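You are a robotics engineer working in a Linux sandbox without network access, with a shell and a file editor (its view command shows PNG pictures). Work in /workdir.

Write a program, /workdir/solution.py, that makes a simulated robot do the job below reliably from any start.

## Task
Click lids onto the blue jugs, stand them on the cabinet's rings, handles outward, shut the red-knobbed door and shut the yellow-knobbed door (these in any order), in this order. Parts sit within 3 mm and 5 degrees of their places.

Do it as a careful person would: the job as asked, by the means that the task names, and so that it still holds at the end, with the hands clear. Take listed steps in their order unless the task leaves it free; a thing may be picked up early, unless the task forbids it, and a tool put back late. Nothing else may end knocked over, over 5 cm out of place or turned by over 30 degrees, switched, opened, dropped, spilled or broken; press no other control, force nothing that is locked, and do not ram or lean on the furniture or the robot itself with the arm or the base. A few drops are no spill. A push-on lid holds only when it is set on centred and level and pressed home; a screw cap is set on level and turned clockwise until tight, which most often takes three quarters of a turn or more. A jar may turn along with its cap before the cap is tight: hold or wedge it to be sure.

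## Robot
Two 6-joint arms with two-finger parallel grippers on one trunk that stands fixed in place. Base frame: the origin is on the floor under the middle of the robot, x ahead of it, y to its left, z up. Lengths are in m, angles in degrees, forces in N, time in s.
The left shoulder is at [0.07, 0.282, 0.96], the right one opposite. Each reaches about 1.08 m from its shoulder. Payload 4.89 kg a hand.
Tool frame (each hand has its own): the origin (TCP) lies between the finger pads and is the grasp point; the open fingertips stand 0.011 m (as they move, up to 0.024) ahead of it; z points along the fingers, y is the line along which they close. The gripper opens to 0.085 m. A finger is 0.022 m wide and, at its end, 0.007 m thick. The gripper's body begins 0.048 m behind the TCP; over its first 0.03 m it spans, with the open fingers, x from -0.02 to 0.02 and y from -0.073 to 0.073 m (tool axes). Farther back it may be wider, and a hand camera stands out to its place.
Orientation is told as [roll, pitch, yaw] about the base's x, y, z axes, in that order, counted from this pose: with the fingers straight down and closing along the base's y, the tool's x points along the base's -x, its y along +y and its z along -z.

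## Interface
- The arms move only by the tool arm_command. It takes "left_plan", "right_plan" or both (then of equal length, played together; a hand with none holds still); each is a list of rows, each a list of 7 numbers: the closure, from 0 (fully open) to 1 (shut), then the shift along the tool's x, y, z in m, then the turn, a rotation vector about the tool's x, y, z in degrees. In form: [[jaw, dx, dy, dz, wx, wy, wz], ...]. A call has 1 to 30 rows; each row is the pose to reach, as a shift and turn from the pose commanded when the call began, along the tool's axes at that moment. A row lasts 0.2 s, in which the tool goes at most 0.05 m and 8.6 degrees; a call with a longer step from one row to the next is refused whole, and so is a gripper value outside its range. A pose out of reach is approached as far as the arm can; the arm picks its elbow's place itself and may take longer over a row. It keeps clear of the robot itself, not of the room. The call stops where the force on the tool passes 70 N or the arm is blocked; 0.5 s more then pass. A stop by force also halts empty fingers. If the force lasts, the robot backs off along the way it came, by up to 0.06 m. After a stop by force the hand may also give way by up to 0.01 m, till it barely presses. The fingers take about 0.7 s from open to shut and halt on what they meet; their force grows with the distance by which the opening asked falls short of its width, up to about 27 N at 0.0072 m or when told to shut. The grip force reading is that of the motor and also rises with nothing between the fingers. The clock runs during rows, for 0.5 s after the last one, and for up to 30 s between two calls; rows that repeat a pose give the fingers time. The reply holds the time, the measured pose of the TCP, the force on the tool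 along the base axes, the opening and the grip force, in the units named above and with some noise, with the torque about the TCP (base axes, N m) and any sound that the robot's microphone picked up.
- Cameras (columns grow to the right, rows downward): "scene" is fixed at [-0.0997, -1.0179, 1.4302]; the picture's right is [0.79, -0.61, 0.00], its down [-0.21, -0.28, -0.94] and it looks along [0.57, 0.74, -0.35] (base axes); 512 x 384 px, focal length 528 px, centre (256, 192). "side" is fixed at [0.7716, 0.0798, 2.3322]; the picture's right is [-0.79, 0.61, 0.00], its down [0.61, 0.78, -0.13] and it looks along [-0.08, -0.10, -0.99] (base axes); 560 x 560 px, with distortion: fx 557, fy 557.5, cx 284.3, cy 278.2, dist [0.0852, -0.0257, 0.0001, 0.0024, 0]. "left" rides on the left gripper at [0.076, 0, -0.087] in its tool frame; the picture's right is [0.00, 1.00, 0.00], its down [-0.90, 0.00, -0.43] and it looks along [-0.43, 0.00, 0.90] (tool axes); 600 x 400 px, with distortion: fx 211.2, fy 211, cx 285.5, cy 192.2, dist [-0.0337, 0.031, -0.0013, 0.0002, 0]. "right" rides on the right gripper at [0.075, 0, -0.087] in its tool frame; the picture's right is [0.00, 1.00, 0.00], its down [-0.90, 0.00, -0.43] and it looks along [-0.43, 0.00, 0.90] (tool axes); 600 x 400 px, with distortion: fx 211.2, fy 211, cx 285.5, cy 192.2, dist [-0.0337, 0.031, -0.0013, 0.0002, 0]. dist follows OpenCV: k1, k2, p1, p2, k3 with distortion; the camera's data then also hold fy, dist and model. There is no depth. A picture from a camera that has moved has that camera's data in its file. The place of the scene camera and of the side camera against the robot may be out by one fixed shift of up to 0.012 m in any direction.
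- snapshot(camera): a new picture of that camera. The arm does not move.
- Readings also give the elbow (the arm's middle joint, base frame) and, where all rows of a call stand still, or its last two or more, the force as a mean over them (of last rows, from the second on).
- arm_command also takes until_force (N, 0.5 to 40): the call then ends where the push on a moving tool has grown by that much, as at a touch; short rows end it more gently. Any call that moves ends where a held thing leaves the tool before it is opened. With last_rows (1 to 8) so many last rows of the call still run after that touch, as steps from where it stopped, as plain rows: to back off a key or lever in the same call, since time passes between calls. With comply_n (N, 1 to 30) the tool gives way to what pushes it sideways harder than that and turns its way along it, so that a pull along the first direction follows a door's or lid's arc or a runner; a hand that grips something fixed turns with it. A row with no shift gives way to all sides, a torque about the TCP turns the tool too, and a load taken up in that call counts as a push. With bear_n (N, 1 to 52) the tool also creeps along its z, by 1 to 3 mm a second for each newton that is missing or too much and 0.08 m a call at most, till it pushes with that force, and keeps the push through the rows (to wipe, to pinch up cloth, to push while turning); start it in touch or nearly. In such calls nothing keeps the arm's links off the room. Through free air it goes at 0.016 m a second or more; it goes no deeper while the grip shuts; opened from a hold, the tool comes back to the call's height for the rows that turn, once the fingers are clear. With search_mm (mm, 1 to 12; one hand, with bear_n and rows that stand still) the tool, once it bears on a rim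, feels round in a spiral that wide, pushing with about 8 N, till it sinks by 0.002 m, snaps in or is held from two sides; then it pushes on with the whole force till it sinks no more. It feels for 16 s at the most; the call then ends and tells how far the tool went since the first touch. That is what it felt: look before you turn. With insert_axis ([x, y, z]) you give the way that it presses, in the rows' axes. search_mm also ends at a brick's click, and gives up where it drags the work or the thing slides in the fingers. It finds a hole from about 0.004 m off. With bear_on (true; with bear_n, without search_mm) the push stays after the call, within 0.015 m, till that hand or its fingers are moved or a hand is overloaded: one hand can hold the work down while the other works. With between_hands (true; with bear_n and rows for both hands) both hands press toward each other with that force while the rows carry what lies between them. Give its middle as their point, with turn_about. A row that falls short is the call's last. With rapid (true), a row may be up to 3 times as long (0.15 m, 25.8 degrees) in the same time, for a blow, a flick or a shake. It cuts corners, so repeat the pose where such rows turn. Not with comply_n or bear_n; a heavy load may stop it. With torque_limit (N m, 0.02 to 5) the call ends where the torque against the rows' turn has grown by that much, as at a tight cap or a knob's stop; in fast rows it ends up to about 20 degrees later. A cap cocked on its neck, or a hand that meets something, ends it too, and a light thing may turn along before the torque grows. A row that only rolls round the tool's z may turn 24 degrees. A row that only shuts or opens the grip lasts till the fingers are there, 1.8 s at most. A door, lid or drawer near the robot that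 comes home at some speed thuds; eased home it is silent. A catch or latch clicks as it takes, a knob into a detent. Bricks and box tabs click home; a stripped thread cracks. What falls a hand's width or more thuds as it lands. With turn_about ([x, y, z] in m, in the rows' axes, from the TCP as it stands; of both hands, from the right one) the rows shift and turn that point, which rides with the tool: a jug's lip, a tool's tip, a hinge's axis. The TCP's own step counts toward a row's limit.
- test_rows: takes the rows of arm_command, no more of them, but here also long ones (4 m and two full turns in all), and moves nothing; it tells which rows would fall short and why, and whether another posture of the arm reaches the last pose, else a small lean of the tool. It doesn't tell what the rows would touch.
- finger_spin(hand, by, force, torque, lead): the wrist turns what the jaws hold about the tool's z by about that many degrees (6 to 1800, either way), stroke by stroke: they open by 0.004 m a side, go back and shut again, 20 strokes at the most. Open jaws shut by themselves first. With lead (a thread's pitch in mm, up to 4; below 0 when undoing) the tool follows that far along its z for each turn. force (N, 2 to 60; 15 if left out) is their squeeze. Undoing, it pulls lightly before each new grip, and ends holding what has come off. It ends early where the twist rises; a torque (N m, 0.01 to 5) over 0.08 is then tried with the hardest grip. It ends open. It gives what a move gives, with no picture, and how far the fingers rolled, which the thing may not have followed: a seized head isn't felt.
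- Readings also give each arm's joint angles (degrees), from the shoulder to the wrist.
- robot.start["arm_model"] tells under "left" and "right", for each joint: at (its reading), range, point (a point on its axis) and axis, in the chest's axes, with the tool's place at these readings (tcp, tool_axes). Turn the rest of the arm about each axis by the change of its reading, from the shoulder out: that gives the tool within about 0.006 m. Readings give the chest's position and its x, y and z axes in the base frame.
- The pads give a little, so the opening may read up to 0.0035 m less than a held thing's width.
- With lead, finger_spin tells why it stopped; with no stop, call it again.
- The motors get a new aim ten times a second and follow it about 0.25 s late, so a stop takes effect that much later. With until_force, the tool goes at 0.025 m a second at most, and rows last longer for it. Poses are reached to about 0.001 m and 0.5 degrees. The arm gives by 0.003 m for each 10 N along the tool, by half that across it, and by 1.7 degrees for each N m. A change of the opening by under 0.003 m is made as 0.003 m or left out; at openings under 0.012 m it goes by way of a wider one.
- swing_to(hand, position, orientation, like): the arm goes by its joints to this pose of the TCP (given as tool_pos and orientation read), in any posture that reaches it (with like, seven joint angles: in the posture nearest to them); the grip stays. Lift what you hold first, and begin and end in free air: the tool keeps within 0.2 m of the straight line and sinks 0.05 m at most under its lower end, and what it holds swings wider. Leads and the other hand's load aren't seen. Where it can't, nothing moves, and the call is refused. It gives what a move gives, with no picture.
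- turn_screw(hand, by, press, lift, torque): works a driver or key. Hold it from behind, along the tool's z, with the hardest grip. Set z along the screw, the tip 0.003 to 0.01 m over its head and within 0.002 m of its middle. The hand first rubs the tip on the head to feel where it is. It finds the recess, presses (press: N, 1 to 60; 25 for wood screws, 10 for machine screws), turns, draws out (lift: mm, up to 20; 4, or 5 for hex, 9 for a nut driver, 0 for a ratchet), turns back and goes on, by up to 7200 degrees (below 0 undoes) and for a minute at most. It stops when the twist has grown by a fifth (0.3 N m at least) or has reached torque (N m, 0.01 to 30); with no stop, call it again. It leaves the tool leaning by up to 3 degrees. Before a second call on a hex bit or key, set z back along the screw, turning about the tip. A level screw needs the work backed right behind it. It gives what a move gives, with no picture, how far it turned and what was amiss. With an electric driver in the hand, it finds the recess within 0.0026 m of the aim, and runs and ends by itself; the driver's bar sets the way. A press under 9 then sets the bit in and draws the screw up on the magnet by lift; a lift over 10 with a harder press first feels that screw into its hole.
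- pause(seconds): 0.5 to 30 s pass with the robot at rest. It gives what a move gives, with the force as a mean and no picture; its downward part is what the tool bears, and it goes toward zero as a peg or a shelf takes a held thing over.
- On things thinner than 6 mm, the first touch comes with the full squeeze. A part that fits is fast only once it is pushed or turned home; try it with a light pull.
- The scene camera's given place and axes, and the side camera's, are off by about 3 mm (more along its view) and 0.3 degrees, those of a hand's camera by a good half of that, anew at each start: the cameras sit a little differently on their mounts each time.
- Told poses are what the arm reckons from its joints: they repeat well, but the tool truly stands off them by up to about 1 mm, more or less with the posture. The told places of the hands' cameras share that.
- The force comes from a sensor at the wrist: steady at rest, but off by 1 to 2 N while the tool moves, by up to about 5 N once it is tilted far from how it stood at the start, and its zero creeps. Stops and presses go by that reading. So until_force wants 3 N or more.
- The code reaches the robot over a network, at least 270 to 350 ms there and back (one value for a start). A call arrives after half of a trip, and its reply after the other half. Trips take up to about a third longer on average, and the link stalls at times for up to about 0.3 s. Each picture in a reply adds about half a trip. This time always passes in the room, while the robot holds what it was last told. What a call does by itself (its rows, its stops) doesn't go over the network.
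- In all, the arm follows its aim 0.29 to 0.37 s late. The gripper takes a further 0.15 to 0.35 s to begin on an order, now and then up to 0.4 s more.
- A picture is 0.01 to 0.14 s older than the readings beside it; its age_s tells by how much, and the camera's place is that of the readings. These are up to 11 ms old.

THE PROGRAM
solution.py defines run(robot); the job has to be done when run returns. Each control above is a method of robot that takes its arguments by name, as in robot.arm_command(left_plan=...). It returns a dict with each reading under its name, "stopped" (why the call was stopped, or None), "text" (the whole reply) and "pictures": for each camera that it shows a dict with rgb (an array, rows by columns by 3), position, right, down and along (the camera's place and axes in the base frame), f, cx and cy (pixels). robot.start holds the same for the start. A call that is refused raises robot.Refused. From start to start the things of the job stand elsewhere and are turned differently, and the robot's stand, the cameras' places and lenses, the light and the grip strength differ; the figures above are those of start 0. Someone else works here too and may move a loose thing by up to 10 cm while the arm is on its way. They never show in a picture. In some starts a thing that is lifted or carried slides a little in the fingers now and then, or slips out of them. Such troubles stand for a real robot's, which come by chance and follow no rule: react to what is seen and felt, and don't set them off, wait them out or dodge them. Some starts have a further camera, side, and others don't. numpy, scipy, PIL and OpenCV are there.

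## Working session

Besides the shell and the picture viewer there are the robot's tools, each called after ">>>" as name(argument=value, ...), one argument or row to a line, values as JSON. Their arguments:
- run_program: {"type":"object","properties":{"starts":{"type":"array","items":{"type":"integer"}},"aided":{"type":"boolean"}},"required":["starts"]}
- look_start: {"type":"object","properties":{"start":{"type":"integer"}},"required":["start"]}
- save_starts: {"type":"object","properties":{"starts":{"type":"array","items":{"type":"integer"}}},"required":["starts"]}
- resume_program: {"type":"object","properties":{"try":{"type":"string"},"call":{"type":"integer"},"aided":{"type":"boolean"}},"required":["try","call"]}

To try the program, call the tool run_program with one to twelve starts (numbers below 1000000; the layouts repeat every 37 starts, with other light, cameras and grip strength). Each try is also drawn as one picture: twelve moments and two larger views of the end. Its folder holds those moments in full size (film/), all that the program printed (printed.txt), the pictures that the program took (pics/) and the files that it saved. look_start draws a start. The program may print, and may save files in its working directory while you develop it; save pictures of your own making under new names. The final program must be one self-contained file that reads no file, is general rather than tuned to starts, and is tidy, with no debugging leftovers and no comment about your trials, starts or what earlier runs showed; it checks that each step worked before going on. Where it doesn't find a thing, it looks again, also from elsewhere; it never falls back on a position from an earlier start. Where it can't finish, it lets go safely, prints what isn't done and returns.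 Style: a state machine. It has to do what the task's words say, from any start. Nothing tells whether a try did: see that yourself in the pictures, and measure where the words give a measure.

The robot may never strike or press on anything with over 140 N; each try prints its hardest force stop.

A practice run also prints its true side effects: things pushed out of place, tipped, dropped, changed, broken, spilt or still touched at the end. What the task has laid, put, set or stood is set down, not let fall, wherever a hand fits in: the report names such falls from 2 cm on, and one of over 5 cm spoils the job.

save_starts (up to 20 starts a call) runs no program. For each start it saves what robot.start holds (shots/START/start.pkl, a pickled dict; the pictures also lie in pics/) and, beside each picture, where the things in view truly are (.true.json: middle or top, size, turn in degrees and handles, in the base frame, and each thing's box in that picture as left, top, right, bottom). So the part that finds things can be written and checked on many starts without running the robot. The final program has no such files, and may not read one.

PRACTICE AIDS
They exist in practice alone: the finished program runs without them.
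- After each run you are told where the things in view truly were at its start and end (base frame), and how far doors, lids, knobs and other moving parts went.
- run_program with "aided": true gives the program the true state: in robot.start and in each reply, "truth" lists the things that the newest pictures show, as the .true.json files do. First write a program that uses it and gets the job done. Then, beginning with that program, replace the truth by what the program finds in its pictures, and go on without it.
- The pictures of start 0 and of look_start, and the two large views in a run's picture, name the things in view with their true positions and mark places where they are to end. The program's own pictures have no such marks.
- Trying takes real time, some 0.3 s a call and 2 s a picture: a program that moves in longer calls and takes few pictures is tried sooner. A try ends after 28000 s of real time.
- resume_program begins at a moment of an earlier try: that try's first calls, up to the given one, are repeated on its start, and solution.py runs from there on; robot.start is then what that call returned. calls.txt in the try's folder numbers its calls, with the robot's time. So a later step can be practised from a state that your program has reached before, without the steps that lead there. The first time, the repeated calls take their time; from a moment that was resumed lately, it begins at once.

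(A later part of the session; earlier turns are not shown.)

```bash
cd /workdir/dev; cat p4_hands.py p5_vision.py
```

```text
# -------------------------------------------------------------------------------- driving the arms


class Trouble(Exception):
    """A step did not work out."""


class Hand:
    """One arm with its gripper and camera: sends poses as rows and keeps the newest readings."""

    ROWS = 30

    def __init__(self, robot, side, readings, chest):
        self.robot, self.side, self.readings = robot, side, readings
        self.kinematics = Kinematics(robot.start['arm_model'][side], chest)
        self.outward = np.sign(self.kinematics.base[1])
        self.park = hand_pose(self.kinematics.base + [0.36, 0.14 * self.outward, 0.24], 15.0 * self.outward)
        self.eye = apply(inverse(self.pose), robot.start['pictures'][side]['position'])
        self.mount = np.eye(4)  # how the camera stands off its told pose
        self.aim = self.pose
        self.opening = FULL_OPENING
        self.heard = ''
        self.load = None
        self.held = None  # the load's pose in the tool's frame

    @property
    def pose(self):
        pose = shift(*self.readings[self.side + '_tool_pos'])
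        angles = self.readings[self.side + '_orientation']
        pose[:3, :3] = Rotation.from_euler('xyz', angles, degrees=True).as_matrix()
        return pose @ FINGERS_DOWN

    @property
    def width(self):
        return self.readings[self.side + '_gripper_width']

    @property
    def force(self):
        return np.array(self.readings[self.side + '_ft_force'])

    def holding(self, pose):
        """The tool's pose that brings the load to a pose."""
        return pose @ inverse(self.held)

    def look(self):
        return View(self.robot.snapshot(camera=self.side)['pictures'][self.side], self)

    def send(self, poses, **options):
        """Plays the poses as the rows of one call; returns why it stopped early, if it did."""
        steps = inverse(self.aim) @ np.array(poses)
        turns = Rotation.from_matrix(steps[:, :3, :3]).as_rotvec(degrees=True)
        closure = np.full(len(steps), np.clip(1.0 - self.opening / FULL_OPENING, 0.0, 1.0))
        plan = {self.side + '_plan': np.c_[closure, steps[:, :3, 3], turns].tolist()}
        try:
            reply = self.robot.arm_command(**plan, **options)
        except self.robot.Refused as refusal:
            raise Trouble(f'the {self.side} arm refused a move: {refusal}') from refusal
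        self.readings.update(reply)
        self.heard = ' '.join(line for line in reply['text'].splitlines() if line.startswith('heard'))
        self.aim = self.pose if reply['stopped'] else poses[-1]
        if self.load is not None:
            self.load.pose = self.pose @ self.held
        return reply['stopped']

    def go(self, goal, speed=0.2, tolerance=0.002):
        """Moves straight through free air, easing in and out."""
        for _ in range(3):
            distance, angle = gap(self.aim, goal)
            rows = max(7.5 * distance / speed, angle / 5.3 * max(1.0, 0.12 / speed), 2.0)
            calls = int(np.ceil(rows / (self.ROWS - 1)))
            parts = np.linspace(0.0, 1.0, int(np.ceil(rows / calls)) + 1)[1:]
            for end in along(self.aim, goal, np.arange(1, calls + 1) / calls):
                stopped = self.send([*along(self.aim, end, parts ** 2 * (3.0 - 2.0 * parts)), end])
                if stopped:
                    raise Trouble(f'the {self.side} arm was stopped: {stopped}')
            distance, angle = gap(self.pose, goal)
            if distance < tolerance and angle < 1.0:
                return
            self.aim = self.pose
        if distance > 0.005 or angle > 3.0:
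            raise Trouble(f'the {self.side} arm fell short of a pose')

    def follow(self, way):
        """Goes through the way points; False if there are none."""
        for pose in way or ():
            self.go(pose, 0.22 if self.load is None else 0.15)
        return bool(way)

    def feel(self, goal, force, step=0.005):
        """Moves straight and slowly until it meets that much force; returns the way that is left."""
        line = between(self.aim, goal, step, 1.0)
        for first in range(0, len(line), self.ROWS):
            if self.send(line[first:first + self.ROWS], until_force=force):
                break
        return gap(self.pose, goal)[0]

    def grip(self, opening):
        if opening != self.opening:
            self.opening = opening
            self.send([self.aim])

    def press_down(self, sound, limit):
        """Pushes down in small steps up to a force; True if the sound was heard."""
        start = self.aim
        self.send([start] * 2)
        slack = self.force[2]
        for depth in np.arange(0.003, 0.03, 0.003):
            stopped = self.send([shift(z=-depth) @ start] * 3)
            if stopped or sound in self.heard or self.force[2] - slack > limit:
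                break
        heard = sound in self.heard
        self.go(shift(z=min(self.pose[2, 3] - start[2, 3], 0.0)) @ start, 0.06)
        return heard


# ------------------------------------------------------------------------------------------ seeing


class View:
    """A picture of a hand camera, with the hand's state when it was taken."""

    def __init__(self, picture, hand):
        self.hand, self.tool = hand, hand.pose
        self.told = camera_pose(picture)
        self.focal = np.array([picture['f'], picture.get('fy', picture['f'])])
        self.centre = np.array([picture['cx'], picture['cy']])
        self.distortion = picture.get('dist', np.zeros(5))
        self.free = self.past_gripper(picture['rgb'].shape[:2], hand.width)
        rgb = cv2.GaussianBlur(picture['rgb'].astype(np.float32), (0, 0), 0.7)
        red, green, blue = cv2.split(rgb / colour_cast(rgb[self.free > 0.0]))
        total = red + green + blue + 30.0
        self.blue = (green + blue - 2.0 * red) / total
        self.crisp = (green + blue - 2.0 * red) / cv2.GaussianBlur(total, (0, 0), 5.0)
        self.colours = {'red': (red - green) / total, 'yellow': (green - blue) / total}
        self.light = np.log(total)

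    @property
    def camera(self):
        return self.told @ self.hand.mount

    def project(self, points):
        return self.pixels(apply(inverse(self.camera), points))

    def pixels(self, points):
        """Where points in the camera's frame lie in the picture."""
        x, y = np.clip(np.moveaxis(points[..., :2] / np.maximum(points[..., 2:], 1e-3), -1, 0), -2.0, 2.0)
        k1, k2, p1, p2, k3 = self.distortion
        square = x * x + y * y
        radial = np.maximum(1.0 + square * (k1 + square * (k2 + square * k3)), 0.8)
        return self.centre + self.focal * np.stack([
            x * radial + 2.0 * p1 * x * y + p2 * (square + 2.0 * x * x),
            y * radial + 2.0 * p2 * x * y + p1 * (square + 2.0 * y * y)], -1)

    def past_gripper(self, size, opening):
        """1 where the picture shows the room, 0 where the gripper is in the way."""
        free = np.zeros(size, np.float32)
        free[3:-3, 3:-3] = 1.0
        for part in gripper_parts(opening):
            corners = self.pixels(apply(inverse(self.camera) @ self.tool, part))
            cv2.fillConvexPoly(free, cv2.convexHull(corners.round().astype(np.int32)), 0.0)
        return cv2.erode(free, np.ones((9, 9), np.uint8))

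    @staticmethod
    def sample(image, pixels):
        return ndimage.map_coordinates(image, [pixels[..., 1], pixels[..., 0]], order=1)

    def sees(self, points, screens=()):
        """Which of the points are in the picture and hidden by neither the gripper nor the screens."""
        return (self.sample(self.free, self.project(points)) > 0.99) & ~hidden(self.camera[:3, 3], points, screens)

    def edges(self, pixels, normals, lines, reach):
        """How far along each normal, within reach pixels, the blue ends or (lines) peaks, and how sharply."""
        steps = np.arange(-reach - 3.0, reach + 3.1, 0.5)
        profile = self.sample(self.blue if reach > 2.0 else self.crisp,
                              pixels[:, None] + steps[:, None] * normals[:, None])
        fall = np.where(lines[:, None], profile[:, 5:-5] - (profile[:, :-10] + profile[:, 10:]) / 2,
                        profile[:, 3:-7] - profile[:, 7:-3])
        steps = steps[5:-5]
        peaks = (fall[:, 1:-1] >= fall[:, :-2]) & (fall[:, 1:-1] > fall[:, 2:])
        merit = peaks * np.sqrt(np.maximum(fall[:, 1:-1], 0.0)) * np.exp(-0.5 * (steps[1:-1] / reach) ** 2)
        rows, best = np.arange(len(pixels)), merit.argmax(axis=1) + 1
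        before, peak, after = (fall[rows, best + k] for k in (-1, 0, 1))
        fine = np.clip((after - before) / np.maximum(4.0 * peak - 2.0 * (before + after), 1e-9), -0.5, 0.5)
        return steps[best] + 0.5 * fine, peak * (merit.max(axis=1) > 0.0)


def colour_cast(colours):
    """The tint of the nearly grey ones among the colours."""
    tints = colours / (colours.mean(axis=1, keepdims=True) + 1.0)
    return np.median(tints[np.ptp(tints, axis=1) <= max(0.25, np.ptp(tints, axis=1).min())], axis=0) + 1e-6


def camera_pose(picture):
    pose = np.eye(4)
    pose[:3] = np.transpose([picture[key] for key in ('right', 'down', 'along', 'position')])
    return pose


def gripper_parts(opening):
    """Convex point sets that cover what a hand's camera sees of its gripper."""
    half, tip = opening / 2, tip_reach(opening)
    elbow = np.interp(opening, [0.0, 0.045, FULL_OPENING], [0.056, 0.061, 0.063])
    sections = [(0.010, half, half + 0.0075, tip), (0.009, half, half + 0.012, tip - 0.027),
                (0.009, half, half + 0.027, tip - 0.05), (0.011, 0.0, elbow + 0.008, tip - 0.096)]
    rings = [[(x, y, z) for x in (-wide, wide) for y in (inner, outer)] for wide, inner, outer, z in sections]
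    fingers = [np.array(a + b) * [1, side, 1] for a, b in zip(rings, rings[1:]) for side in (1, -1)]
    return fingers + [np.array(list(itertools.product((-0.02, 0.03), (-0.04, 0.04), (-0.048, -0.09))))]


def hidden(eye, points, screens):
    """Which of the points have one of the solids between them and the eye."""
    blocked = np.zeros(np.shape(points)[:-1], bool)
    for solid in screens:
        half = np.add(solid.half, [0.9 * solid.radius, 0.9 * solid.radius, 0.0])
        origin = apply(inverse(solid.pose), eye)
        ray = apply(inverse(solid.pose), points) - origin + 1e-12
        near, far = (-half - origin) / ray, (half - origin) / ray
        enters, leaves = np.minimum(near, far).max(axis=-1), np.maximum(near, far).min(axis=-1)
        blocked |= (enters < leaves) & (leaves > 0.0) & (leaves < 1.0)
    return blocked


@dataclass
class Shape:
    """What a thing looks like: convex parts that give its silhouette, and closed thin lines."""
    parts: list
    lines: list = ()

    def outline(self, view, pose):
        """Points of the silhouette and the lines in the thing's frame, their outward normals in
        the picture, and which of them belong to lines."""
        seen = inverse(view.camera) @ pose
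        hulls = []
        for part in self.parts:
            pixels = view.pixels(apply(seen, part))
            order = cv2.convexHull(pixels.astype(np.float32), returnPoints=False)[:, 0]
            hulls.append((part[order], pixels[order], outward(pixels[order], 0)))
        lines = [view.pixels(apply(seen, line)) for line in self.lines]
        pieces = [(line, outward(pixels, 1), np.ones(len(line), bool)) for line, pixels in zip(self.lines, lines)]
        for k, (corners, pixels, normals) in enumerate(hulls):
            ends = np.cumsum(np.linalg.norm(np.roll(pixels, -1, 0) - pixels, axis=1) + 1e-9)
            along = np.arange(1.0, ends[-1], max(2.5, ends[-1] / 150))
            side = np.searchsorted(ends, along)
            left = ((ends[side] - along) / np.diff(ends, prepend=0.0)[side])[:, None]
            points = left * corners[side] + (1.0 - left) * np.roll(corners, -1, 0)[side]
            probes = view.pixels(apply(seen, points))
            clear = np.ones(len(points), bool)
            for _, other, other_normals in hulls[:k] + hulls[k + 1:]:
                for ahead in (0.5, 3.0):
                    beyond = (probes + ahead * normals[side]) @ other_normals.T - np.sum(other * other_normals, 1)
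                    clear &= beyond.max(axis=1, initial=-1.0) > 0.0
            for line in lines:
                clear &= np.linalg.norm(probes[:, None] - line, axis=2).min(axis=1) > 3.0
            pieces.append((points[clear], normals[side][clear], np.zeros(clear.sum(), bool)))
        return [np.concatenate(piece) for piece in zip(*pieces)]


def outward(corners, back):
    """The normals of a convex polygon's sides (back 0) or at its corners (back 1)."""
    normals = unit((np.roll(corners, -1, 0) - np.roll(corners, back, 0))[:, ::-1] * [1.0, -1.0])
    return normals * np.sign(np.sum(normals * (corners - corners.mean(axis=0))))


@dataclass
class Fit:
    pose: np.ndarray
    values: np.ndarray
    support: float  # the share of the outline in view that lies on an edge
    count: int  # of the outline's points in view


def fit(views, shape, pose_of, spread, screens=(), reaches=(8.0, 5.0, 3.0, 2.0, 2.0)):
    """Finds the values, expected to lie within their spread, for which the shape at
    pose_of(values, view) has its outline on the edges in the views."""
    spread, values = np.array(spread), np.zeros(len(spread))
    misses = strengths = np.zeros(0)
    for reach in reaches:
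        rows = []
        for view in views:
            pose = pose_of(values, view)
            points, normals, lines = shape.outline(view, pose)
            seen = view.sees(apply(pose, points), screens)
            if seen.sum() >= 5:
                points, normals = points[seen], normals[seen]
                pixels = view.project(apply(pose, points))
                slopes = [np.sum((view.project(apply(pose_of(values + step, view), points)) - pixels) * normals, 1)
                          for step in np.diag(spread) * 0.01]
                rows.append((*view.edges(pixels, normals, lines[seen], reach), np.transpose(slopes) * 100.0))
        if not rows:
            return Fit(pose_of(values, None), values, 0.0, 0)
        offsets, strengths, slopes = (np.concatenate(column) for column in zip(*rows))
        misses = offsets
        for scale in np.linspace(reach, reach / 3.0, 6):
            weights = np.clip(strengths / 0.06, 0.0, 1.0) ** 2 / (1.0 + (misses / scale) ** 2) ** 2 * 2.0 / reach
            step = np.linalg.solve((slopes.T * weights) @ slopes + np.eye(len(values)),
                                   (slopes.T * weights) @ offsets - values / spread)
            misses = offsets - slopes @ step
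        values = values + step * spread
    on_edge = np.clip(strengths / 0.04, 0.0, 1.0) * np.exp(-0.5 * (misses / 0.9) ** 2)
    return Fit(pose_of(values, None), values, float(on_edge.mean()), len(on_edge))


def slid(pose, values):
    """A pose after a shift in x, y, z and a turn (rad) about the upright through its origin."""
    return shift(*pose[:3, 3] + values[:3]) @ nudge([0, 0, 0, 0, 0, values[3]]) @ shift(*-pose[:3, 3]) @ pose


RINGS = Shape([], [circle(RING_RADIUS, CABINET_FLOOR) + (x, y, 0.0) for x, y in RING_SPOTS])


def ring_filter(radius, step, width):
    """Weights that respond to a thin circle on a grid."""
    reach = int((radius + 4 * width) / step)
    across = (np.hypot(*np.mgrid[-reach:reach + 1, -reach:reach + 1]) * step - radius) / width
    on, beside = np.exp(-across ** 2 / 2), np.exp(-(abs(across) - 2.5) ** 2 / 2)
    return on / on.sum() - beside / beside.sum()


def find_cabinet(views):
    """The cabinet's pose, from the row of rings on its floor; None if the views don't show it."""
    step, corner = 0.004, np.array([0.35, -0.65])
    grid = corner + np.moveaxis(np.mgrid[:230, :325], 0, -1) * step
    lines = [cv2.morphologyEx(view.blue, cv2.MORPH_TOPHAT, np.ones((7, 7))).clip(0.0, 0.12) * view.free
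             for view in views]
    headings = np.arange(0.0, 180.0, 1.0)
    row = np.stack([np.cos(np.radians(headings)), np.sin(np.radians(headings))]) * RING_SPOTS[2, 0] / step
    guesses = []
    for height in np.arange(0.55, 0.9, 0.01):
        points = np.dstack([grid, np.full(grid.shape[:2], height)])
        votes = sum(view.sample(line, view.project(points)) for view, line in zip(views, lines))
        votes = cv2.filter2D(votes, -1, ring_filter(RING_RADIUS, step, step))
        peaks = np.argwhere(votes == ndimage.maximum_filter(votes, 9))
        for peak in peaks[np.argsort(-votes[tuple(peaks.T)])[:8]]:
            three = np.array([ndimage.map_coordinates(votes, peak[:, None] + k * row, order=1) for k in (-1, 0, 1)])
            merit = three.min(axis=0) + three.mean(axis=0)
            pose = standing(*corner + peak * step, height, headings[merit.argmax()])
            if pose[:2, 1] @ pose[:2, 3] < 0.0:
                pose = pose @ turn(Z, 180.0)
            guesses.append((merit.max(), pose @ shift(0.0, -RING_SPOTS[1, 1], -CABINET_FLOOR)))
    fits = [fit(views, RINGS, lambda values, _, pose=pose: slid(pose, values), (0.01, 0.01, 0.01, 0.03),
                Scene(pose).walls(), (3.0, 2.0, 2.0))
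            for _, pose in sorted(guesses, key=lambda guess: -guess[0])[:4]]
    best = max(fits, key=lambda found: found.support * found.count)
    return best.pose if best.support > 0.5 and best.count > 100 else None


def calibrate(views, scene, hands):
    """Fits the cabinet's pose and how each camera sits on its mount to views of the rings."""
    def pose_of(values, view):
        pose = slid(scene.cabinet, values)
        if view is None:
            return pose
        first = 4 + 6 * hands.index(view.hand)
        return view.camera @ inverse(view.camera @ nudge(values[first:first + 6])) @ pose

    found = fit(views, RINGS, pose_of, [0.01, 0.01, 0.01, 0.03] + ([0.0008] * 3 + [0.0013] * 3) * len(hands),
                scene.screens(), (5.0, 3.0, 2.0, 2.0))
    scene.cabinet = found.pose
    for hand, values in zip(hands, found.values[4:].reshape(-1, 6)):
        hand.mount = hand.mount @ nudge(values)
    return found
```

```bash
cd /workdir/dev; cat p6_things.py
```

```text
# --------------------------------------------------------------------------- finding jugs and lids


def lathe(*profile):
    return np.concatenate([circle(radius, height) for radius, height in profile])


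def mouth(radius, height):
    """A circle drawn out to a spout opposite the handle."""
    points = circle(1.0, 0.0, 72)
    off_spout = np.degrees(np.arccos(-points[:, 0]))
    return points * (radius + 0.004 * np.maximum(1.0 - off_spout / 30.0, 0.0) ** 1.5)[:, None] + height * Z


def jug_parts():
    along = unit(np.gradient(HANDLE[:, :2], axis=0))
    corners = [(out * a, side * b) for a, b in ((0.5, 0.3), (0.225, 0.5)) for out in (1, -1) for side in (1, -1)]
    sections = [[(r + out * thick * up, side * wide, h - out * thick * ahead) for out, side in corners]
                for (r, h, thick, wide), (ahead, up) in zip(HANDLE, along)]
    return [lathe((JUG_FOOT_RADIUS, 0.0), (0.0362, 0.003), (0.0429, 0.12)),
            np.r_[lathe((0.0429, 0.118), (0.0441, 0.125)), mouth(JUG_RIM_RADIUS, JUG_HEIGHT)],
            *(np.array(a + b) for a, b in zip(sections, sections[1:]))]


LID_SHAPE = Shape([lathe((LID_PLUG_RADIUS, 0.0), (LID_PLUG_RADIUS, 0.02)),
                   lathe((LID_RADIUS, 0.02), (LID_RADIUS, LID_FLANGE), (0.02, 0.03))])
OPEN_JUG_SHAPE = Shape(jug_parts(), [mouth(0.0443, JUG_HEIGHT - 0.001)])
LIDDED_JUG_SHAPE = Shape(jug_parts() + [LID_SHAPE.parts[1] + LID_SEAT * Z])


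def shape_of(thing):
    return LID_SHAPE if isinstance(thing, Lid) else LIDDED_JUG_SHAPE if thing.lidded else OPEN_JUG_SHAPE


def fit_resting(views, thing, screens, spread=0.008, **options):
    """Fits the pose of a thing that stands or lies about where it is thought to."""
    if tilt_of(thing.pose) < 1.0:
        found = fit(views, shape_of(thing), lambda values, _: slid(thing.pose, values),
                    (spread, spread, 0.0005, 1e-6 if isinstance(thing, Lid) else 0.1), screens, **options)
        found.pose[2, 3] = thing.pose[2, 3]
        return found
    middle = shift(*thing.middle)
    centred = inverse(middle) @ thing.pose
    return fit(views, shape_of(thing),
               lambda values, _: middle @ nudge(values[:6]) @ centred @ nudge([0, 0, 0, 0, 0, values[6]]),
               (spread, spread, 0.002, 0.02, 0.02, 0.1, 0.08), screens, **options)


def fit_held(view, thing, screens):
    """Fits the pose of a thing in the fingers, in which it may have slid down or swung."""
    def attempt(sunk, swung, spread):
        held = turn(Y, swung) @ inverse(view.tool) @ shift(z=-sunk) @ thing.pose
        return fit([view], shape_of(thing),
                   lambda values, _: view.tool @ nudge(values[:6]) @ held @ nudge([0, 0, 0, 0, 0, values[6]]),
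                   spread, screens)

    still = attempt(0.0, 0.0, (0.002, 0.001, 0.001, 0.004, 0.004, 0.004, 0.05))
    slipped = max((attempt(sunk, swung, (0.004, 0.001, 0.004, 0.01, 0.06, 0.01, 0.05))
                   for sunk, swung in ((0.0, 0.0), (0.006, 0.0), (0.012, 0.0), (0.002, 10.0), (0.002, -10.0))),
                  key=lambda found: found.support)
    return slipped if slipped.support > still.support + 0.05 else still


def contrast(views, thing, screens):
    """How much bluer it is just inside than just outside the silhouette of a supposed thing."""
    falls = [np.zeros(20)]
    for view in views:
        points, normals, _ = Shape(shape_of(thing).parts).outline(view, thing.pose)
        seen = view.sees(apply(thing.pose, points), screens)
        pixels, across = view.project(apply(thing.pose, points[seen])), 3.0 * normals[seen]
        falls.append(view.sample(view.blue, pixels - across) - view.sample(view.blue, pixels + across))
    return np.clip(np.concatenate(falls), -0.1, 0.1).mean()


def blue_spots(views, scene, window, height, templates, count):
    """The places in a window of the cabinet's plan where, at a height over the top, the pairs of
    points of a template lie inside and outside something blue; each with its template's number."""
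    step, margin = 0.005, 22
    (left, right), (front, back) = window
    plan = np.mgrid[left - margin * step:right + margin * step:step,
                    front - margin * step:back + margin * step:step, 0:1][..., 0]
    points = apply(scene.cabinet, np.moveaxis(plan, 0, -1))
    points[..., 2] += height - BOARD_THICKNESS / 3
    screens = Scene(scene.cabinet, scene.doors).screens()
    maps = np.float32([np.where(view.sees(points, screens), view.sample(view.blue, view.project(points)), np.nan)
                       for view in views])

    def offset(point):
        i, j = np.round(np.divide(point[:2], step)).astype(int) + margin
        return maps[:, i:maps.shape[1] - 2 * margin + i, j:maps.shape[2] - 2 * margin + j]

    votes = []
    for inner, outer in templates:
        total, seen = 0.0, len(inner) / 2
        for a, b in zip(inner, outer):
            fall = np.clip(offset(a) - offset(b), -0.1, 0.1)
            total, seen = total + np.nansum(fall, axis=0), seen + np.isfinite(fall).sum(axis=0)
        votes.append(total / seen)
    best = np.max(votes, axis=0)
    peaks = np.argwhere((best == ndimage.maximum_filter(best, 11)) & (best > 0.025))
    peaks = peaks[np.argsort(-best[tuple(peaks.T)])[:count]]
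    spots = points[tuple(peaks.T + margin)]
    spots[:, 2] = scene.top_under(spots, 0.03)
    return zip(spots, np.argmax(votes, axis=0)[tuple(peaks.T)])


def guesses(views, scene, window, count):
    """Groups of supposed things: in each group the ways that one blue spot may be explained."""
    disc = [(circle(0.039, 0.0, 24), circle(0.055, 0.0, 24))]
    for point, _ in blue_spots(views, scene, window, LID_FLANGE, disc, count):
        yield [Lid(standing(*point, 0.0))]
    for point, _ in blue_spots(views, scene, window, JUG_HEIGHT, disc, count):
        yield [Jug(standing(*point, heading)) for heading in range(0, 360, 15)]
    border = np.array([(x, y, 0.0) for x in (-1.0, -0.5, 0.0, 0.5, 1.0) for y in (-1.0, 0.0, 1.0)
                       if abs(x) == 1.0 or y])
    outer = border * [0.06, 0.06, 0.0] + 0.04 * X * border * (border[:, 1:2] == 0.0)
    headings = range(0, 180, 15)
    oblongs = [[apply(turn(Z, heading), points) for points in (border * [0.06, 0.028, 0.0], outer)]
               for heading in headings]
    for ways in (('left', 'right'), ('on handle',)):
        for point, k in blue_spots(views, scene, window, LYING_WAYS[ways[0]][0], oblongs, count):
            heading = headings[k] + heading_of(scene.cabinet[:3, 0])
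            yield [Jug(lying(*point, heading + back, way)) for back in (0, 180) for way in ways]


def shows_lid(views, pose, screens):
    """Whether the views show the deep blue of a lid where one at that pose would be."""
    points = apply(pose, circle(0.025, LID_FLANGE, 12))
    blues = np.concatenate([np.zeros(2)] + [view.sample(view.blue, view.project(points[view.sees(points, screens)]))
                                            for view in views])
    return np.median(blues) > 0.28


def tab_turn(views, pose, screens):
    """By how much the tab of a lid is turned from the x axis of its pose."""
    turns = np.arange(-90.0, 90.0, 3.0)
    frames = np.array([pose @ turn(Z, degrees) for degrees in turns])
    merits = np.zeros(len(turns))
    for view in views:
        eye = inverse(frames) @ view.camera[:, 3]
        ends = np.array([[(-0.013, y, 0.0455), (0.013, y, 0.0455)] for y in (-0.006, 0.006)]
                        + [[(-0.015, 0.006, 0.029), (0.015, 0.006, 0.029)], [(0.016, -0.005, 0.029), (0.016, 0.005, 0.029)]])
        for (a, b), count in zip(ends, (8, 8, 9, 3)):
            facing = np.c_[np.sign(eye[:, :2]), np.ones(len(turns))][:, None]
            points = apply(frames, np.linspace(a, b, count) * facing)
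            pixels = view.project(points)
            across = 1.2 * unit(pixels[:, -1:] - pixels[:, :1])[..., ::-1] * [1.0, -1.0]
            steps = (view.sample(view.light, pixels + across) - view.sample(view.light, pixels - across))
            merits += count * np.sqrt(abs(np.mean(steps * view.sees(points, screens), axis=1)))
    return turns[ndimage.gaussian_filter1d(merits, 1.0, mode='wrap').argmax()]


def door_angle(views, scene, colour):
    """How far a door stands open, by its knob; None if the views don't show the knob."""
    angles = np.arange(-3.0, DOOR_STOP + 3.0, 0.5)
    knobs = np.array([apply(scene.door_frame(colour, angle), KNOB) for angle in angles])
    merits = np.zeros(len(angles))
    for view in views:
        tint = view.colours[colour]
        size = view.focal[0] * KNOB_RADIUS / np.linalg.norm(knobs - view.camera[:3, 3], axis=1)
        inner, outer = (view.sample(tint, view.project(knobs)[:, None]
                                    + size[:, None, None] * circle(radius, 0.0, 12)[:, :2]) for radius in (0.45, 1.9))
        merits += np.maximum(inner.mean(axis=1) - np.percentile(outer, 75, axis=1) - 0.02, 0.0) * view.sees(knobs)
    best = merits.argmax()
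    near = (abs(angles - angles[best]) < 6.0) * np.maximum(merits - merits[best] / 2, 0.0)
    return float(np.clip(near @ angles / near.sum(), 0.0, DOOR_STOP)) if merits[best] > 0.08 else None


def nearest_views(views, thing, screens):
    showing = [view for view in views if view.sees(thing.middle + circle(0.04, 0.0, 6), screens).mean() > 0.4]
    return sorted(showing, key=lambda view: np.linalg.norm(view.camera[:3, 3] - thing.middle))[:4]


def find_things(views, scene, window, known=(), count=7):
    """The jugs and lids that the views show in a window of the cabinet's plan, besides the known ones."""
    found = Scene(scene.cabinet, scene.doors, *([t for t in known if isinstance(t, kind)] for kind in (Jug, Lid)))
    screens, fits = found.screens(), []
    for group in guesses(views, scene, window, count):
        near = nearest_views(views, group[0], screens)
        for thing in sorted(group, key=lambda guess: -contrast(near, guess, screens))[:3]:
            if isinstance(thing, Jug) and shows_lid(near, thing.pose @ thing.seat(), screens):
                thing.tab = 0.0
            result = fit_resting(near, thing, screens)
            thing.pose = result.pose
            if isinstance(thing, Jug) or shows_lid(near, thing.pose, screens):
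                fits.append((result.support * min(1.0, result.count / 80), thing, near))
    things = []
    for support, thing, near in sorted(fits, key=lambda entry: -entry[0]):
        if support > 0.4 and all(np.linalg.norm((thing.middle - other.middle)[:2]) > 0.07 for other in [*known, *things]):
            if isinstance(thing, Lid):
                thing.pose = thing.pose @ turn(Z, tab_turn(near, thing.pose, screens))
            elif thing.lidded:
                thing.tab = tab_turn(near, thing.pose @ thing.seat(), screens)
            things.append(thing)
    return things


def take_stock(views, scene, remembered):
    """Puts the jugs and lids that the views show into the scene, with what is remembered of them."""
    scene.jugs, scene.lids = [], []
    kept = []
    for thing in remembered:
        screens = Scene(scene.cabinet, scene.doors, [other for other in remembered if other is not thing]).screens()
        near = nearest_views(views, thing, screens)
        found = fit_resting(near, thing, screens, 0.004)
        if found.support * min(1.0, found.count / 80) > 0.45 and scene.rests(thing) and not thing.missed:
            thing.pose = found.pose
            kept.append(thing)
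    things = kept + find_things(views, scene, ((-0.85, 0.85), (-0.2, 0.24)), kept)
    scene.lids = [thing for thing in things if isinstance(thing, Lid)]
    scene.jugs = [thing for thing in things if isinstance(thing, Jug)]
    lost = [thing for thing in remembered if isinstance(thing, Jug) and thing not in kept]
    lid_came_off = len(scene.lids) > len(RING_SPOTS) - sum(getattr(thing, 'clicked', False) for thing in remembered)
    for jug in scene.jugs:
        if jug not in kept and lost:
            old = min(lost, key=lambda old: np.linalg.norm(old.middle - jug.middle) + (old.lidded != jug.lidded))
            lost.remove(old)
            jug.failures, jug.clicked = old.failures, old.clicked and (jug.lidded or not lid_came_off)
            if jug.clicked and not jug.lidded:
                jug.tab = old.tab
        if not jug.clicked:
            jug.tab, screens = None, scene.screens((jug,))
            near, seat = nearest_views(views, jug, screens), jug.pose @ jug.seat()
            if jug.upright and shows_lid(near, seat, screens):
                scene.lids.append(Lid(seat @ turn(Z, tab_turn(near, seat, screens))))


def ring_as_seen(view, scene, ring):
    """The pose of a jug on a ring, by the rings that this view shows."""
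    found = fit([view], RINGS, lambda values, _: slid(scene.cabinet, values), (0.001, 0.001, 0.0003, 0.002),
                scene.screens(), (3.0, 2.0, 2.0))
    return found.pose @ inverse(scene.cabinet) @ ring if found.support > 0.4 else ring
```

```bash
cd /workdir/dev; cat p7_job.py
```

```text
# ------------------------------------------------------------------------------- the state machine


class Job:
    """Each state is a method that returns the next state; any Trouble leads to recover."""

    JUGS = len(RING_SPOTS)
    MOST_TROUBLES = 16
    MOST_MOVES = 36
    SEEN = 0.33  # the least support of a fit that counts as seeing the thing
    AJAR = 6.0
    AREAS = ((0.08, -0.11), (0.30, 0.05), (0.45, -0.05), (0.6, 0.03))
    SEAT_TRIES = ((0.0, 0.0), (0.0, 0.0), (0.0012, 0.0), (-0.0012, 0.0), (0.0, 0.0012), (0.0, -0.0012))

    def __init__(self, robot):
        readings = dict(robot.start)
        chest = shift(*readings['chest position'])
        chest[:3, :3] = np.transpose(readings['chest axes'])
        self.hands = [Hand(robot, side, readings, chest) for side in ('left', 'right')]
        self.scene = Scene()
        self.planner = Planner(self.scene, self.hands, trunk_solids(chest, [hand.kinematics for hand in self.hands]))
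        self.move = None
        self.calibrated = False
        self.shut = set()
        self.tries = Counter()

    def run(self):
        state = self.find_cabinet
        while state is not None:
            try:
                state = state()
            except Trouble as trouble:
                print(f'{state.__name__}: {trouble}')
                self.tries['trouble'] += 1
                state = self.recover if self.tries['trouble'] < self.MOST_TROUBLES else self.finish

    # ----- steps that several states share

    def reach(self, hand, goal):
        """Parks the other hand and takes this one to the goal; False if there is no way to it."""
        for other in self.hands:
            if other is not hand and gap(other.pose, other.park)[0] > 0.01:
                if not other.follow(self.planner.route(other, other.park)):
                    raise Trouble(f'the {other.side} arm has no way out')
        return hand.follow(self.planner.route(hand, goal))

    def travel(self, hand, goal):
        if not self.reach(hand, goal):
            raise Trouble(f'there is no way for the {hand.side} arm')

    def look_from(self, hand, poses):
        """The view from the first of the poses that the hand gets to, in a list; empty if it gets to none."""
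        return [hand.look()] if any(self.reach(hand, pose) for pose in poses[:4]) else []

    def locate(self, thing, views):
        """Measures where a resting thing is; the newest view has to show it."""
        screens = self.scene.screens((thing,))
        before, thing.pose = thing.pose, fit_resting(views, thing, screens).pose
        if fit_resting(views[-1:], thing, screens, reaches=(2.0,)).support < self.SEEN:
            thing.pose, thing.missed = before, True
            raise Trouble(f'a {type(thing).__name__.lower()} is not where it was')

    def read_doors(self, views):
        for colour in DOOR_SIDE:
            angle = door_angle(views, self.scene, colour)
            if angle is not None and (angle > self.AJAR or colour not in self.shut):
                self.scene.doors[colour] = angle
                self.shut.discard(colour)

    def check_hold(self):
        """Measures how the load lies in the fingers; returns the view."""
        hand, thing = self.move.hand, self.move.thing
        if hand.width < self.move.grasp.width - 0.006:
            raise Trouble('the fingers are empty')
        view = hand.look()
        found = fit_held(view, thing, self.scene.screens((thing,)))
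        if found.support < self.SEEN:
            raise Trouble('the load is not seen in the fingers')
        thing.pose, hand.held = found.pose, inverse(hand.pose) @ found.pose
        return view

    def true_grasp(self):
        return replace(self.move.grasp, tool=inverse(self.move.hand.held))

    def lower(self, pose):
        """Lets the load down toward a pose until it is borne; returns how far above the pose that is."""
        hand = self.move.hand
        hand.go(hand.holding(shift(z=0.012) @ pose), 0.08, tolerance=0.0006)
        hand.feel(hand.holding(shift(z=-0.007) @ pose), 3.5, 0.0012)
        return hand.load.pose[2, 3] - pose[2, 3]

    def let_go(self):
        """Opens the fingers and draws the hand back."""
        hand = self.move.hand
        hand.load = None
        hand.grip(self.move.grasp.opening)
        hand.go(hand.aim @ shift(z=-Planner.WAY_IN), 0.1)

    def off_ring(self, jug, ring, distance, angle):
        off = inverse(ring) @ jug.pose
        return np.hypot(*off[:2, 3]) > distance or abs(heading_of(off[:3, 0])) > angle

    # ----- states

    def find_cabinet(self):
        for heading, lean in ((-15.0, 28.0), (15.0, 20.0), (-45.0, 20.0), (-15.0, 40.0)):
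            views = []
            for hand in self.hands:
                hand.grip(0.0)
                views += self.look_from(hand, [hand_pose((0.52, 0.24 * hand.outward, 1.2), heading * hand.outward, lean)])
            self.scene.cabinet = find_cabinet(views) if views else None
            if self.scene.cabinet is not None:
                self.read_doors(views)
                return self.survey
        return self.finish

    def survey(self):
        """Looks over the table from above, from further sides as long as a jug or a lid is missing."""
        scene, views = self.scene, []
        remembered = scene.jugs + scene.lids
        scene.jugs, scene.lids, scene.surveyed = [], [], False
        rings = np.concatenate([apply(scene.ring(index), circle(0.045, 0.0, 6)) for index in range(self.JUGS)])
        inward = heading_of(scene.cabinet[:3, 1])
        for swing, tilt, spread in ((0.0, 34.0, 1.0), (60.0, 20.0, 1.15), (-60.0, 45.0, 0.85)):
            for hand in self.hands:
                hand.grip(0.0)
                sights = [] if self.calibrated else [(rings, 0.47, 64.0, inward), (rings, 0.42, 34.0, 70.0),
                                                     (rings, 0.42, 34.0, -70.0)]
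                for x, y in self.AREAS:
                    area = np.r_[circle(0.07, 0.02, 6), circle(0.07, 0.1, 6)] + (-hand.outward * spread * x, y, 0.0)
                    sights.append((apply(scene.cabinet, area), 0.43, tilt, inward + swing))
                for sight in sights:
                    views += self.look_from(hand, self.planner.viewpoints(hand, *sight))
            if not self.calibrated:
                self.calibrated = calibrate(views, scene, self.hands).support > self.SEEN
            self.read_doors(views)
            take_stock(views, scene, remembered)
            if len(scene.jugs) >= self.JUGS and len(scene.lids) >= sum(not jug.clicked for jug in scene.jugs):
                break
        scene.surveyed = True
        return self.choose

    def choose(self):
        if sum(jug.placed for jug in self.scene.jugs) == self.JUGS:
            return self.inspect
        self.tries['move'] += 1
        self.move = self.planner.next_move() if self.tries['move'] <= self.MOST_MOVES else None
        if self.move is not None:
            return self.approach
        self.tries['stuck'] += 1
        if self.tries['stuck'] > 2:
            return self.finish
        raise Trouble('no move is left that would help')

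    def approach(self):
        """Finds the thing anew, from above and then from where the fingers start in."""
        hand, thing, grasp = self.move.hand, self.move.thing, self.move.grasp
        back = grasp.tool @ shift(z=-Planner.WAY_IN)
        hand.grip(grasp.opening)
        views = self.look_from(hand, self.planner.viewpoints(
            hand, thing.middle + circle(0.045, 0.0, 8), 0.27, 14.0, near=thing.pose @ back, without=(thing,)))
        if views:
            self.locate(thing, views)
        self.travel(hand, thing.pose @ back)
        self.locate(thing, views + [hand.look()])
        hand.go(thing.pose @ back, 0.1)
        return self.take

    def take(self):
        hand, thing, grasp = self.move.hand, self.move.thing, self.move.grasp
        expected = thing.pose
        if hand.feel(expected @ grasp.tool, 6.0) > 0.008:
            raise Trouble('the fingers met something on their way in')
        self.locate(thing, [hand.look()])
        if gap(thing.pose, expected)[0] > 0.006:
            raise Trouble('the thing has moved from between the fingers')
        thing.pose = expected
        hand.grip(0.0)
        if grasp.kind == 'tab' and hand.width > (TAB_WIDTH + TAB_LENGTH) / 2:
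            self.let_go()
            thing.turn_tab(90.0)
            return self.choose
        if abs(hand.width - grasp.width) > 0.006:
            raise Trouble('the fingers did not close on the thing')
        hand.load, hand.held = thing, inverse(hand.pose) @ expected
        thing.left.append(expected)
        for pose in self.planner.way_out(expected):
            hand.go(hand.holding(pose), 0.07)
        self.check_hold()
        return self.carry

    def carry(self):
        hand, thing, target, onto = self.move.hand, self.move.thing, self.move.target, self.move.onto
        self.travel(hand, hand.holding(self.planner.way_out(target)[-1]))
        self.check_hold()
        if self.planner.prices(hand, thing, [self.true_grasp()], target, (onto,))[0, 0] == np.inf:
            raise Trouble('the load has swung too far in the fingers')
        if onto is not None:
            self.tries['seat'] = 0
            return self.seat_lid
        return self.shelve if self.scene.inside(target[:3, 3]) else self.set_down

    def set_down(self):
        hand, thing = self.move.hand, self.move.thing
        self.lower(self.move.target)
        self.let_go()
        thing.pose = self.move.target
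        self.locate(thing, [hand.look()])
        return self.choose

    def seat_lid(self):
        """Finds the jug's mouth past the lid and lets the lid down into it."""
        hand, jug = self.move.hand, self.move.onto
        if self.tries['seat'] == len(self.SEAT_TRIES):
            jug.failures[hand, 'seat'] += 1
            raise Trouble('the lid does not go onto the jug')
        aside = apply(turn(Z, heading_of(self.move.target[:3, 0])), [*self.SEAT_TRIES[self.tries['seat']], 0.0])
        self.tries['seat'] += 1

        def seat(height):
            return standing(*jug.pose[:3, 3] + aside + (LID_SEAT + height) * Z, heading_of(self.move.target[:3, 0]))

        mouth_points = apply(jug.pose, circle(JUG_RIM_RADIUS, JUG_HEIGHT, 16))
        views = self.look_from(hand, self.planner.past_load(self.check_hold(), mouth_points))
        if views:
            self.locate(jug, views)
        self.travel(hand, hand.holding(seat(Planner.SEAT_LIFT)))
        self.locate(jug, views + [self.check_hold()])
        if not self.scene.steady(jug):
            raise Trouble('the jug stands too near an edge')
        hand.go(hand.holding(seat(0.03)), 0.06, tolerance=0.0005)
        if hand.feel(hand.holding(seat(-0.004)), 4.0, 0.0015) < 0.015:
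            return self.press_lid
        hand.go(hand.holding(seat(Planner.SEAT_LIFT)), 0.06)
        return self.seat_lid

    def press_lid(self):
        """Presses the lid home; without a snap, a lift tells whether it holds."""
        hand, lid, jug = self.move.hand, self.move.thing, self.move.onto
        snapped = hand.press_down('snap', 36.0)
        seated = hand.aim
        lidded = replace(jug, tab=wrap(heading_of(lid.pose[:3, 0]) - heading_of(jug.pose[:3, 0])))
        if not snapped:
            hand.go(shift(z=Planner.SEAT_LIFT) @ seated, 0.06)
            views, screens = [hand.look()], self.scene.screens((jug,))
            lifted = replace(lidded, pose=shift(z=Planner.SEAT_LIFT) @ jug.pose)
            if fit_resting(views, jug, screens).support > fit_resting(views, lifted, screens).support:
                return self.seat_lid
            hand.feel(seated, 4.0, 0.002)
        jug.tab, jug.clicked = lidded.tab, True
        self.scene.lids.remove(lid)
        self.let_go()
        self.locate(jug, [hand.look()])
        return self.choose

    def shelve(self):
        """Takes the jug into the cabinet and stands it on its ring as the camera sees that."""
        hand, jug, ring = self.move.hand, self.move.thing, self.move.target
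        raised = self.planner.way_out(ring)[0]
        hand.go(hand.holding(self.planner.way_out(ring)[-1]), 0.08)
        if hand.feel(hand.holding(raised), 6.0) > 0.008:
            raise Trouble('the jug met something on its way into the cabinet')
        for _ in range(3):
            hand.go(hand.holding(raised), 0.06)
            ring = ring_as_seen(self.check_hold(), self.scene, self.move.target)
            self.lower(ring)
            self.check_hold()
            if not self.off_ring(jug, ring, 0.0012, 2.0):
                break
        self.let_go()
        jug.pose = standing(*jug.pose[:2, 3], ring[2, 3], heading_of(jug.pose[:3, 0]))
        self.locate(jug, [hand.look()])
        jug.placed = not self.off_ring(jug, ring, 0.0024, 4.0)
        return self.choose

    def inspect(self):
        """Makes sure, before the doors are shut, that every jug still stands on its ring."""
        scene = self.scene
        self.move = None
        for jug in scene.jugs:
            hand = min(self.hands, key=lambda hand: np.linalg.norm(hand.kinematics.base - jug.middle))
            hand.grip(0.0)
            points = apply(jug.pose, np.r_[circle(0.04, 0.0, 6), circle(0.045, JUG_HEIGHT, 6)])
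            views = []
            for tilt in (70.0, 14.0):
                views += self.look_from(hand, self.planner.viewpoints(
                    hand, points, 0.28, tilt, heading_of(scene.cabinet[:3, 1]), hand.aim, (jug,)))
            if views:
                self.locate(jug, views)
                jug.placed = not self.off_ring(jug, scene.nearest_ring(jug), 0.004, 5.0)
        return self.shut_door if all(jug.placed for jug in scene.jugs) else self.choose

    def shut_door(self):
        """Eases the next door shut with the fingertips, until they feel it home."""
        scene = self.scene
        colour = next((colour for colour in DOOR_SIDE if colour not in self.shut), None)
        if colour is None:
            return self.finish
        for hand, poses in self.planner.door_sweeps(colour)[:6]:
            hand.grip(0.0)
            if self.reach(hand, shift(z=0.06) @ poses[0]):
                break
        else:
            raise Trouble(f'the {colour}-knobbed door is out of reach')
        if hand.feel(poses[0], 5.0) > 0.008:
            raise Trouble(f'the fingers met something beside the {colour}-knobbed door')
        outward = scene.door_frame(colour, 0.0)[:3, 1]
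        if not hand.send(poses[1:], until_force=12.0):
            hand.feel(shift(*-0.014 * outward) @ poses[-1], 5.0, 0.0015)
        fingers = finger_spheres(0.0)
        ajar = clearance_of(apply(hand.pose[None], fingers[:, :3]), fingers[:, 3], scene.door_solids(colour, 0.0))[0]
        hand.go(shift(*0.02 * outward) @ hand.aim, 0.06)
        hand.go(shift(z=0.06) @ hand.aim, 0.1)
        if ajar > 0.004:
            raise Trouble(f'the {colour}-knobbed door did not go home')
        scene.doors[colour] = 0.0
        knob = apply(scene.door_frame(colour), KNOB) + circle(0.02, 0.0, 4)
        self.shut.add(colour)
        self.read_doors(self.look_from(hand, self.planner.viewpoints(
            hand, knob, 0.27, 28.0, heading_of(scene.cabinet[:3, 1]), hand.aim, (colour,))))
        if colour not in self.shut:
            raise Trouble(f'the {colour}-knobbed door has come open again')
        return self.shut_door

    def free_hands(self):
        """Sets down what a hand still holds and takes both hands out of the work."""
        for hand in self.hands:
            if hand.load is not None and hand.width > self.move.grasp.width - 0.006:
                self.back_off(hand)
                refuge = self.planner.refuge(hand, self.true_grasp())
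                if refuge is None:
                    hand.feel(shift(z=-0.3) @ hand.aim, 4.0)
                else:
                    *inner, outer = self.planner.way_out(refuge.target)
                    self.travel(hand, hand.holding(outer))
                    for pose in inner:
                        hand.feel(hand.holding(pose), 6.0)
                    self.lower(refuge.target)
                self.let_go()
            hand.load = None
            if self.move is not None and self.move.hand is hand:
                hand.grip(self.move.grasp.opening)
            self.back_off(hand)
        self.travel(self.hands[0], self.hands[0].park)

    def back_off(self, hand):
        for _ in range(4):
            pose = self.planner.way_back(hand)
            if pose is None:
                break
            hand.feel(pose, 10.0)

    def recover(self):
        if self.scene.cabinet is None:
            return self.find_cabinet
        if self.move is not None:
            self.move.thing.failures[self.move.hand, self.move.grasp.kind] += 1
        self.free_hands()
        self.move = None
        return self.survey

    def finish(self):
        """Leaves the hands empty and clear, and tells what is not done."""
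        try:
            if self.scene.cabinet is not None:
                self.free_hands()
        except Trouble as trouble:
            print(f'the hands are not clear: {trouble}')
        jugs = self.scene.jugs
        for count, what in ((sum(jug.clicked for jug in jugs), 'without a lid'),
                            (sum(jug.placed for jug in jugs), 'not on a ring')):
            if count < self.JUGS:
                print(f'Not done: {self.JUGS - count} of {self.JUGS} jugs {what}.')
        for colour in DOOR_SIDE:
            if colour not in self.shut:
                print(f'Not done: the {colour}-knobbed door is not shut.')


def run(robot):
    Job(robot).run()
```

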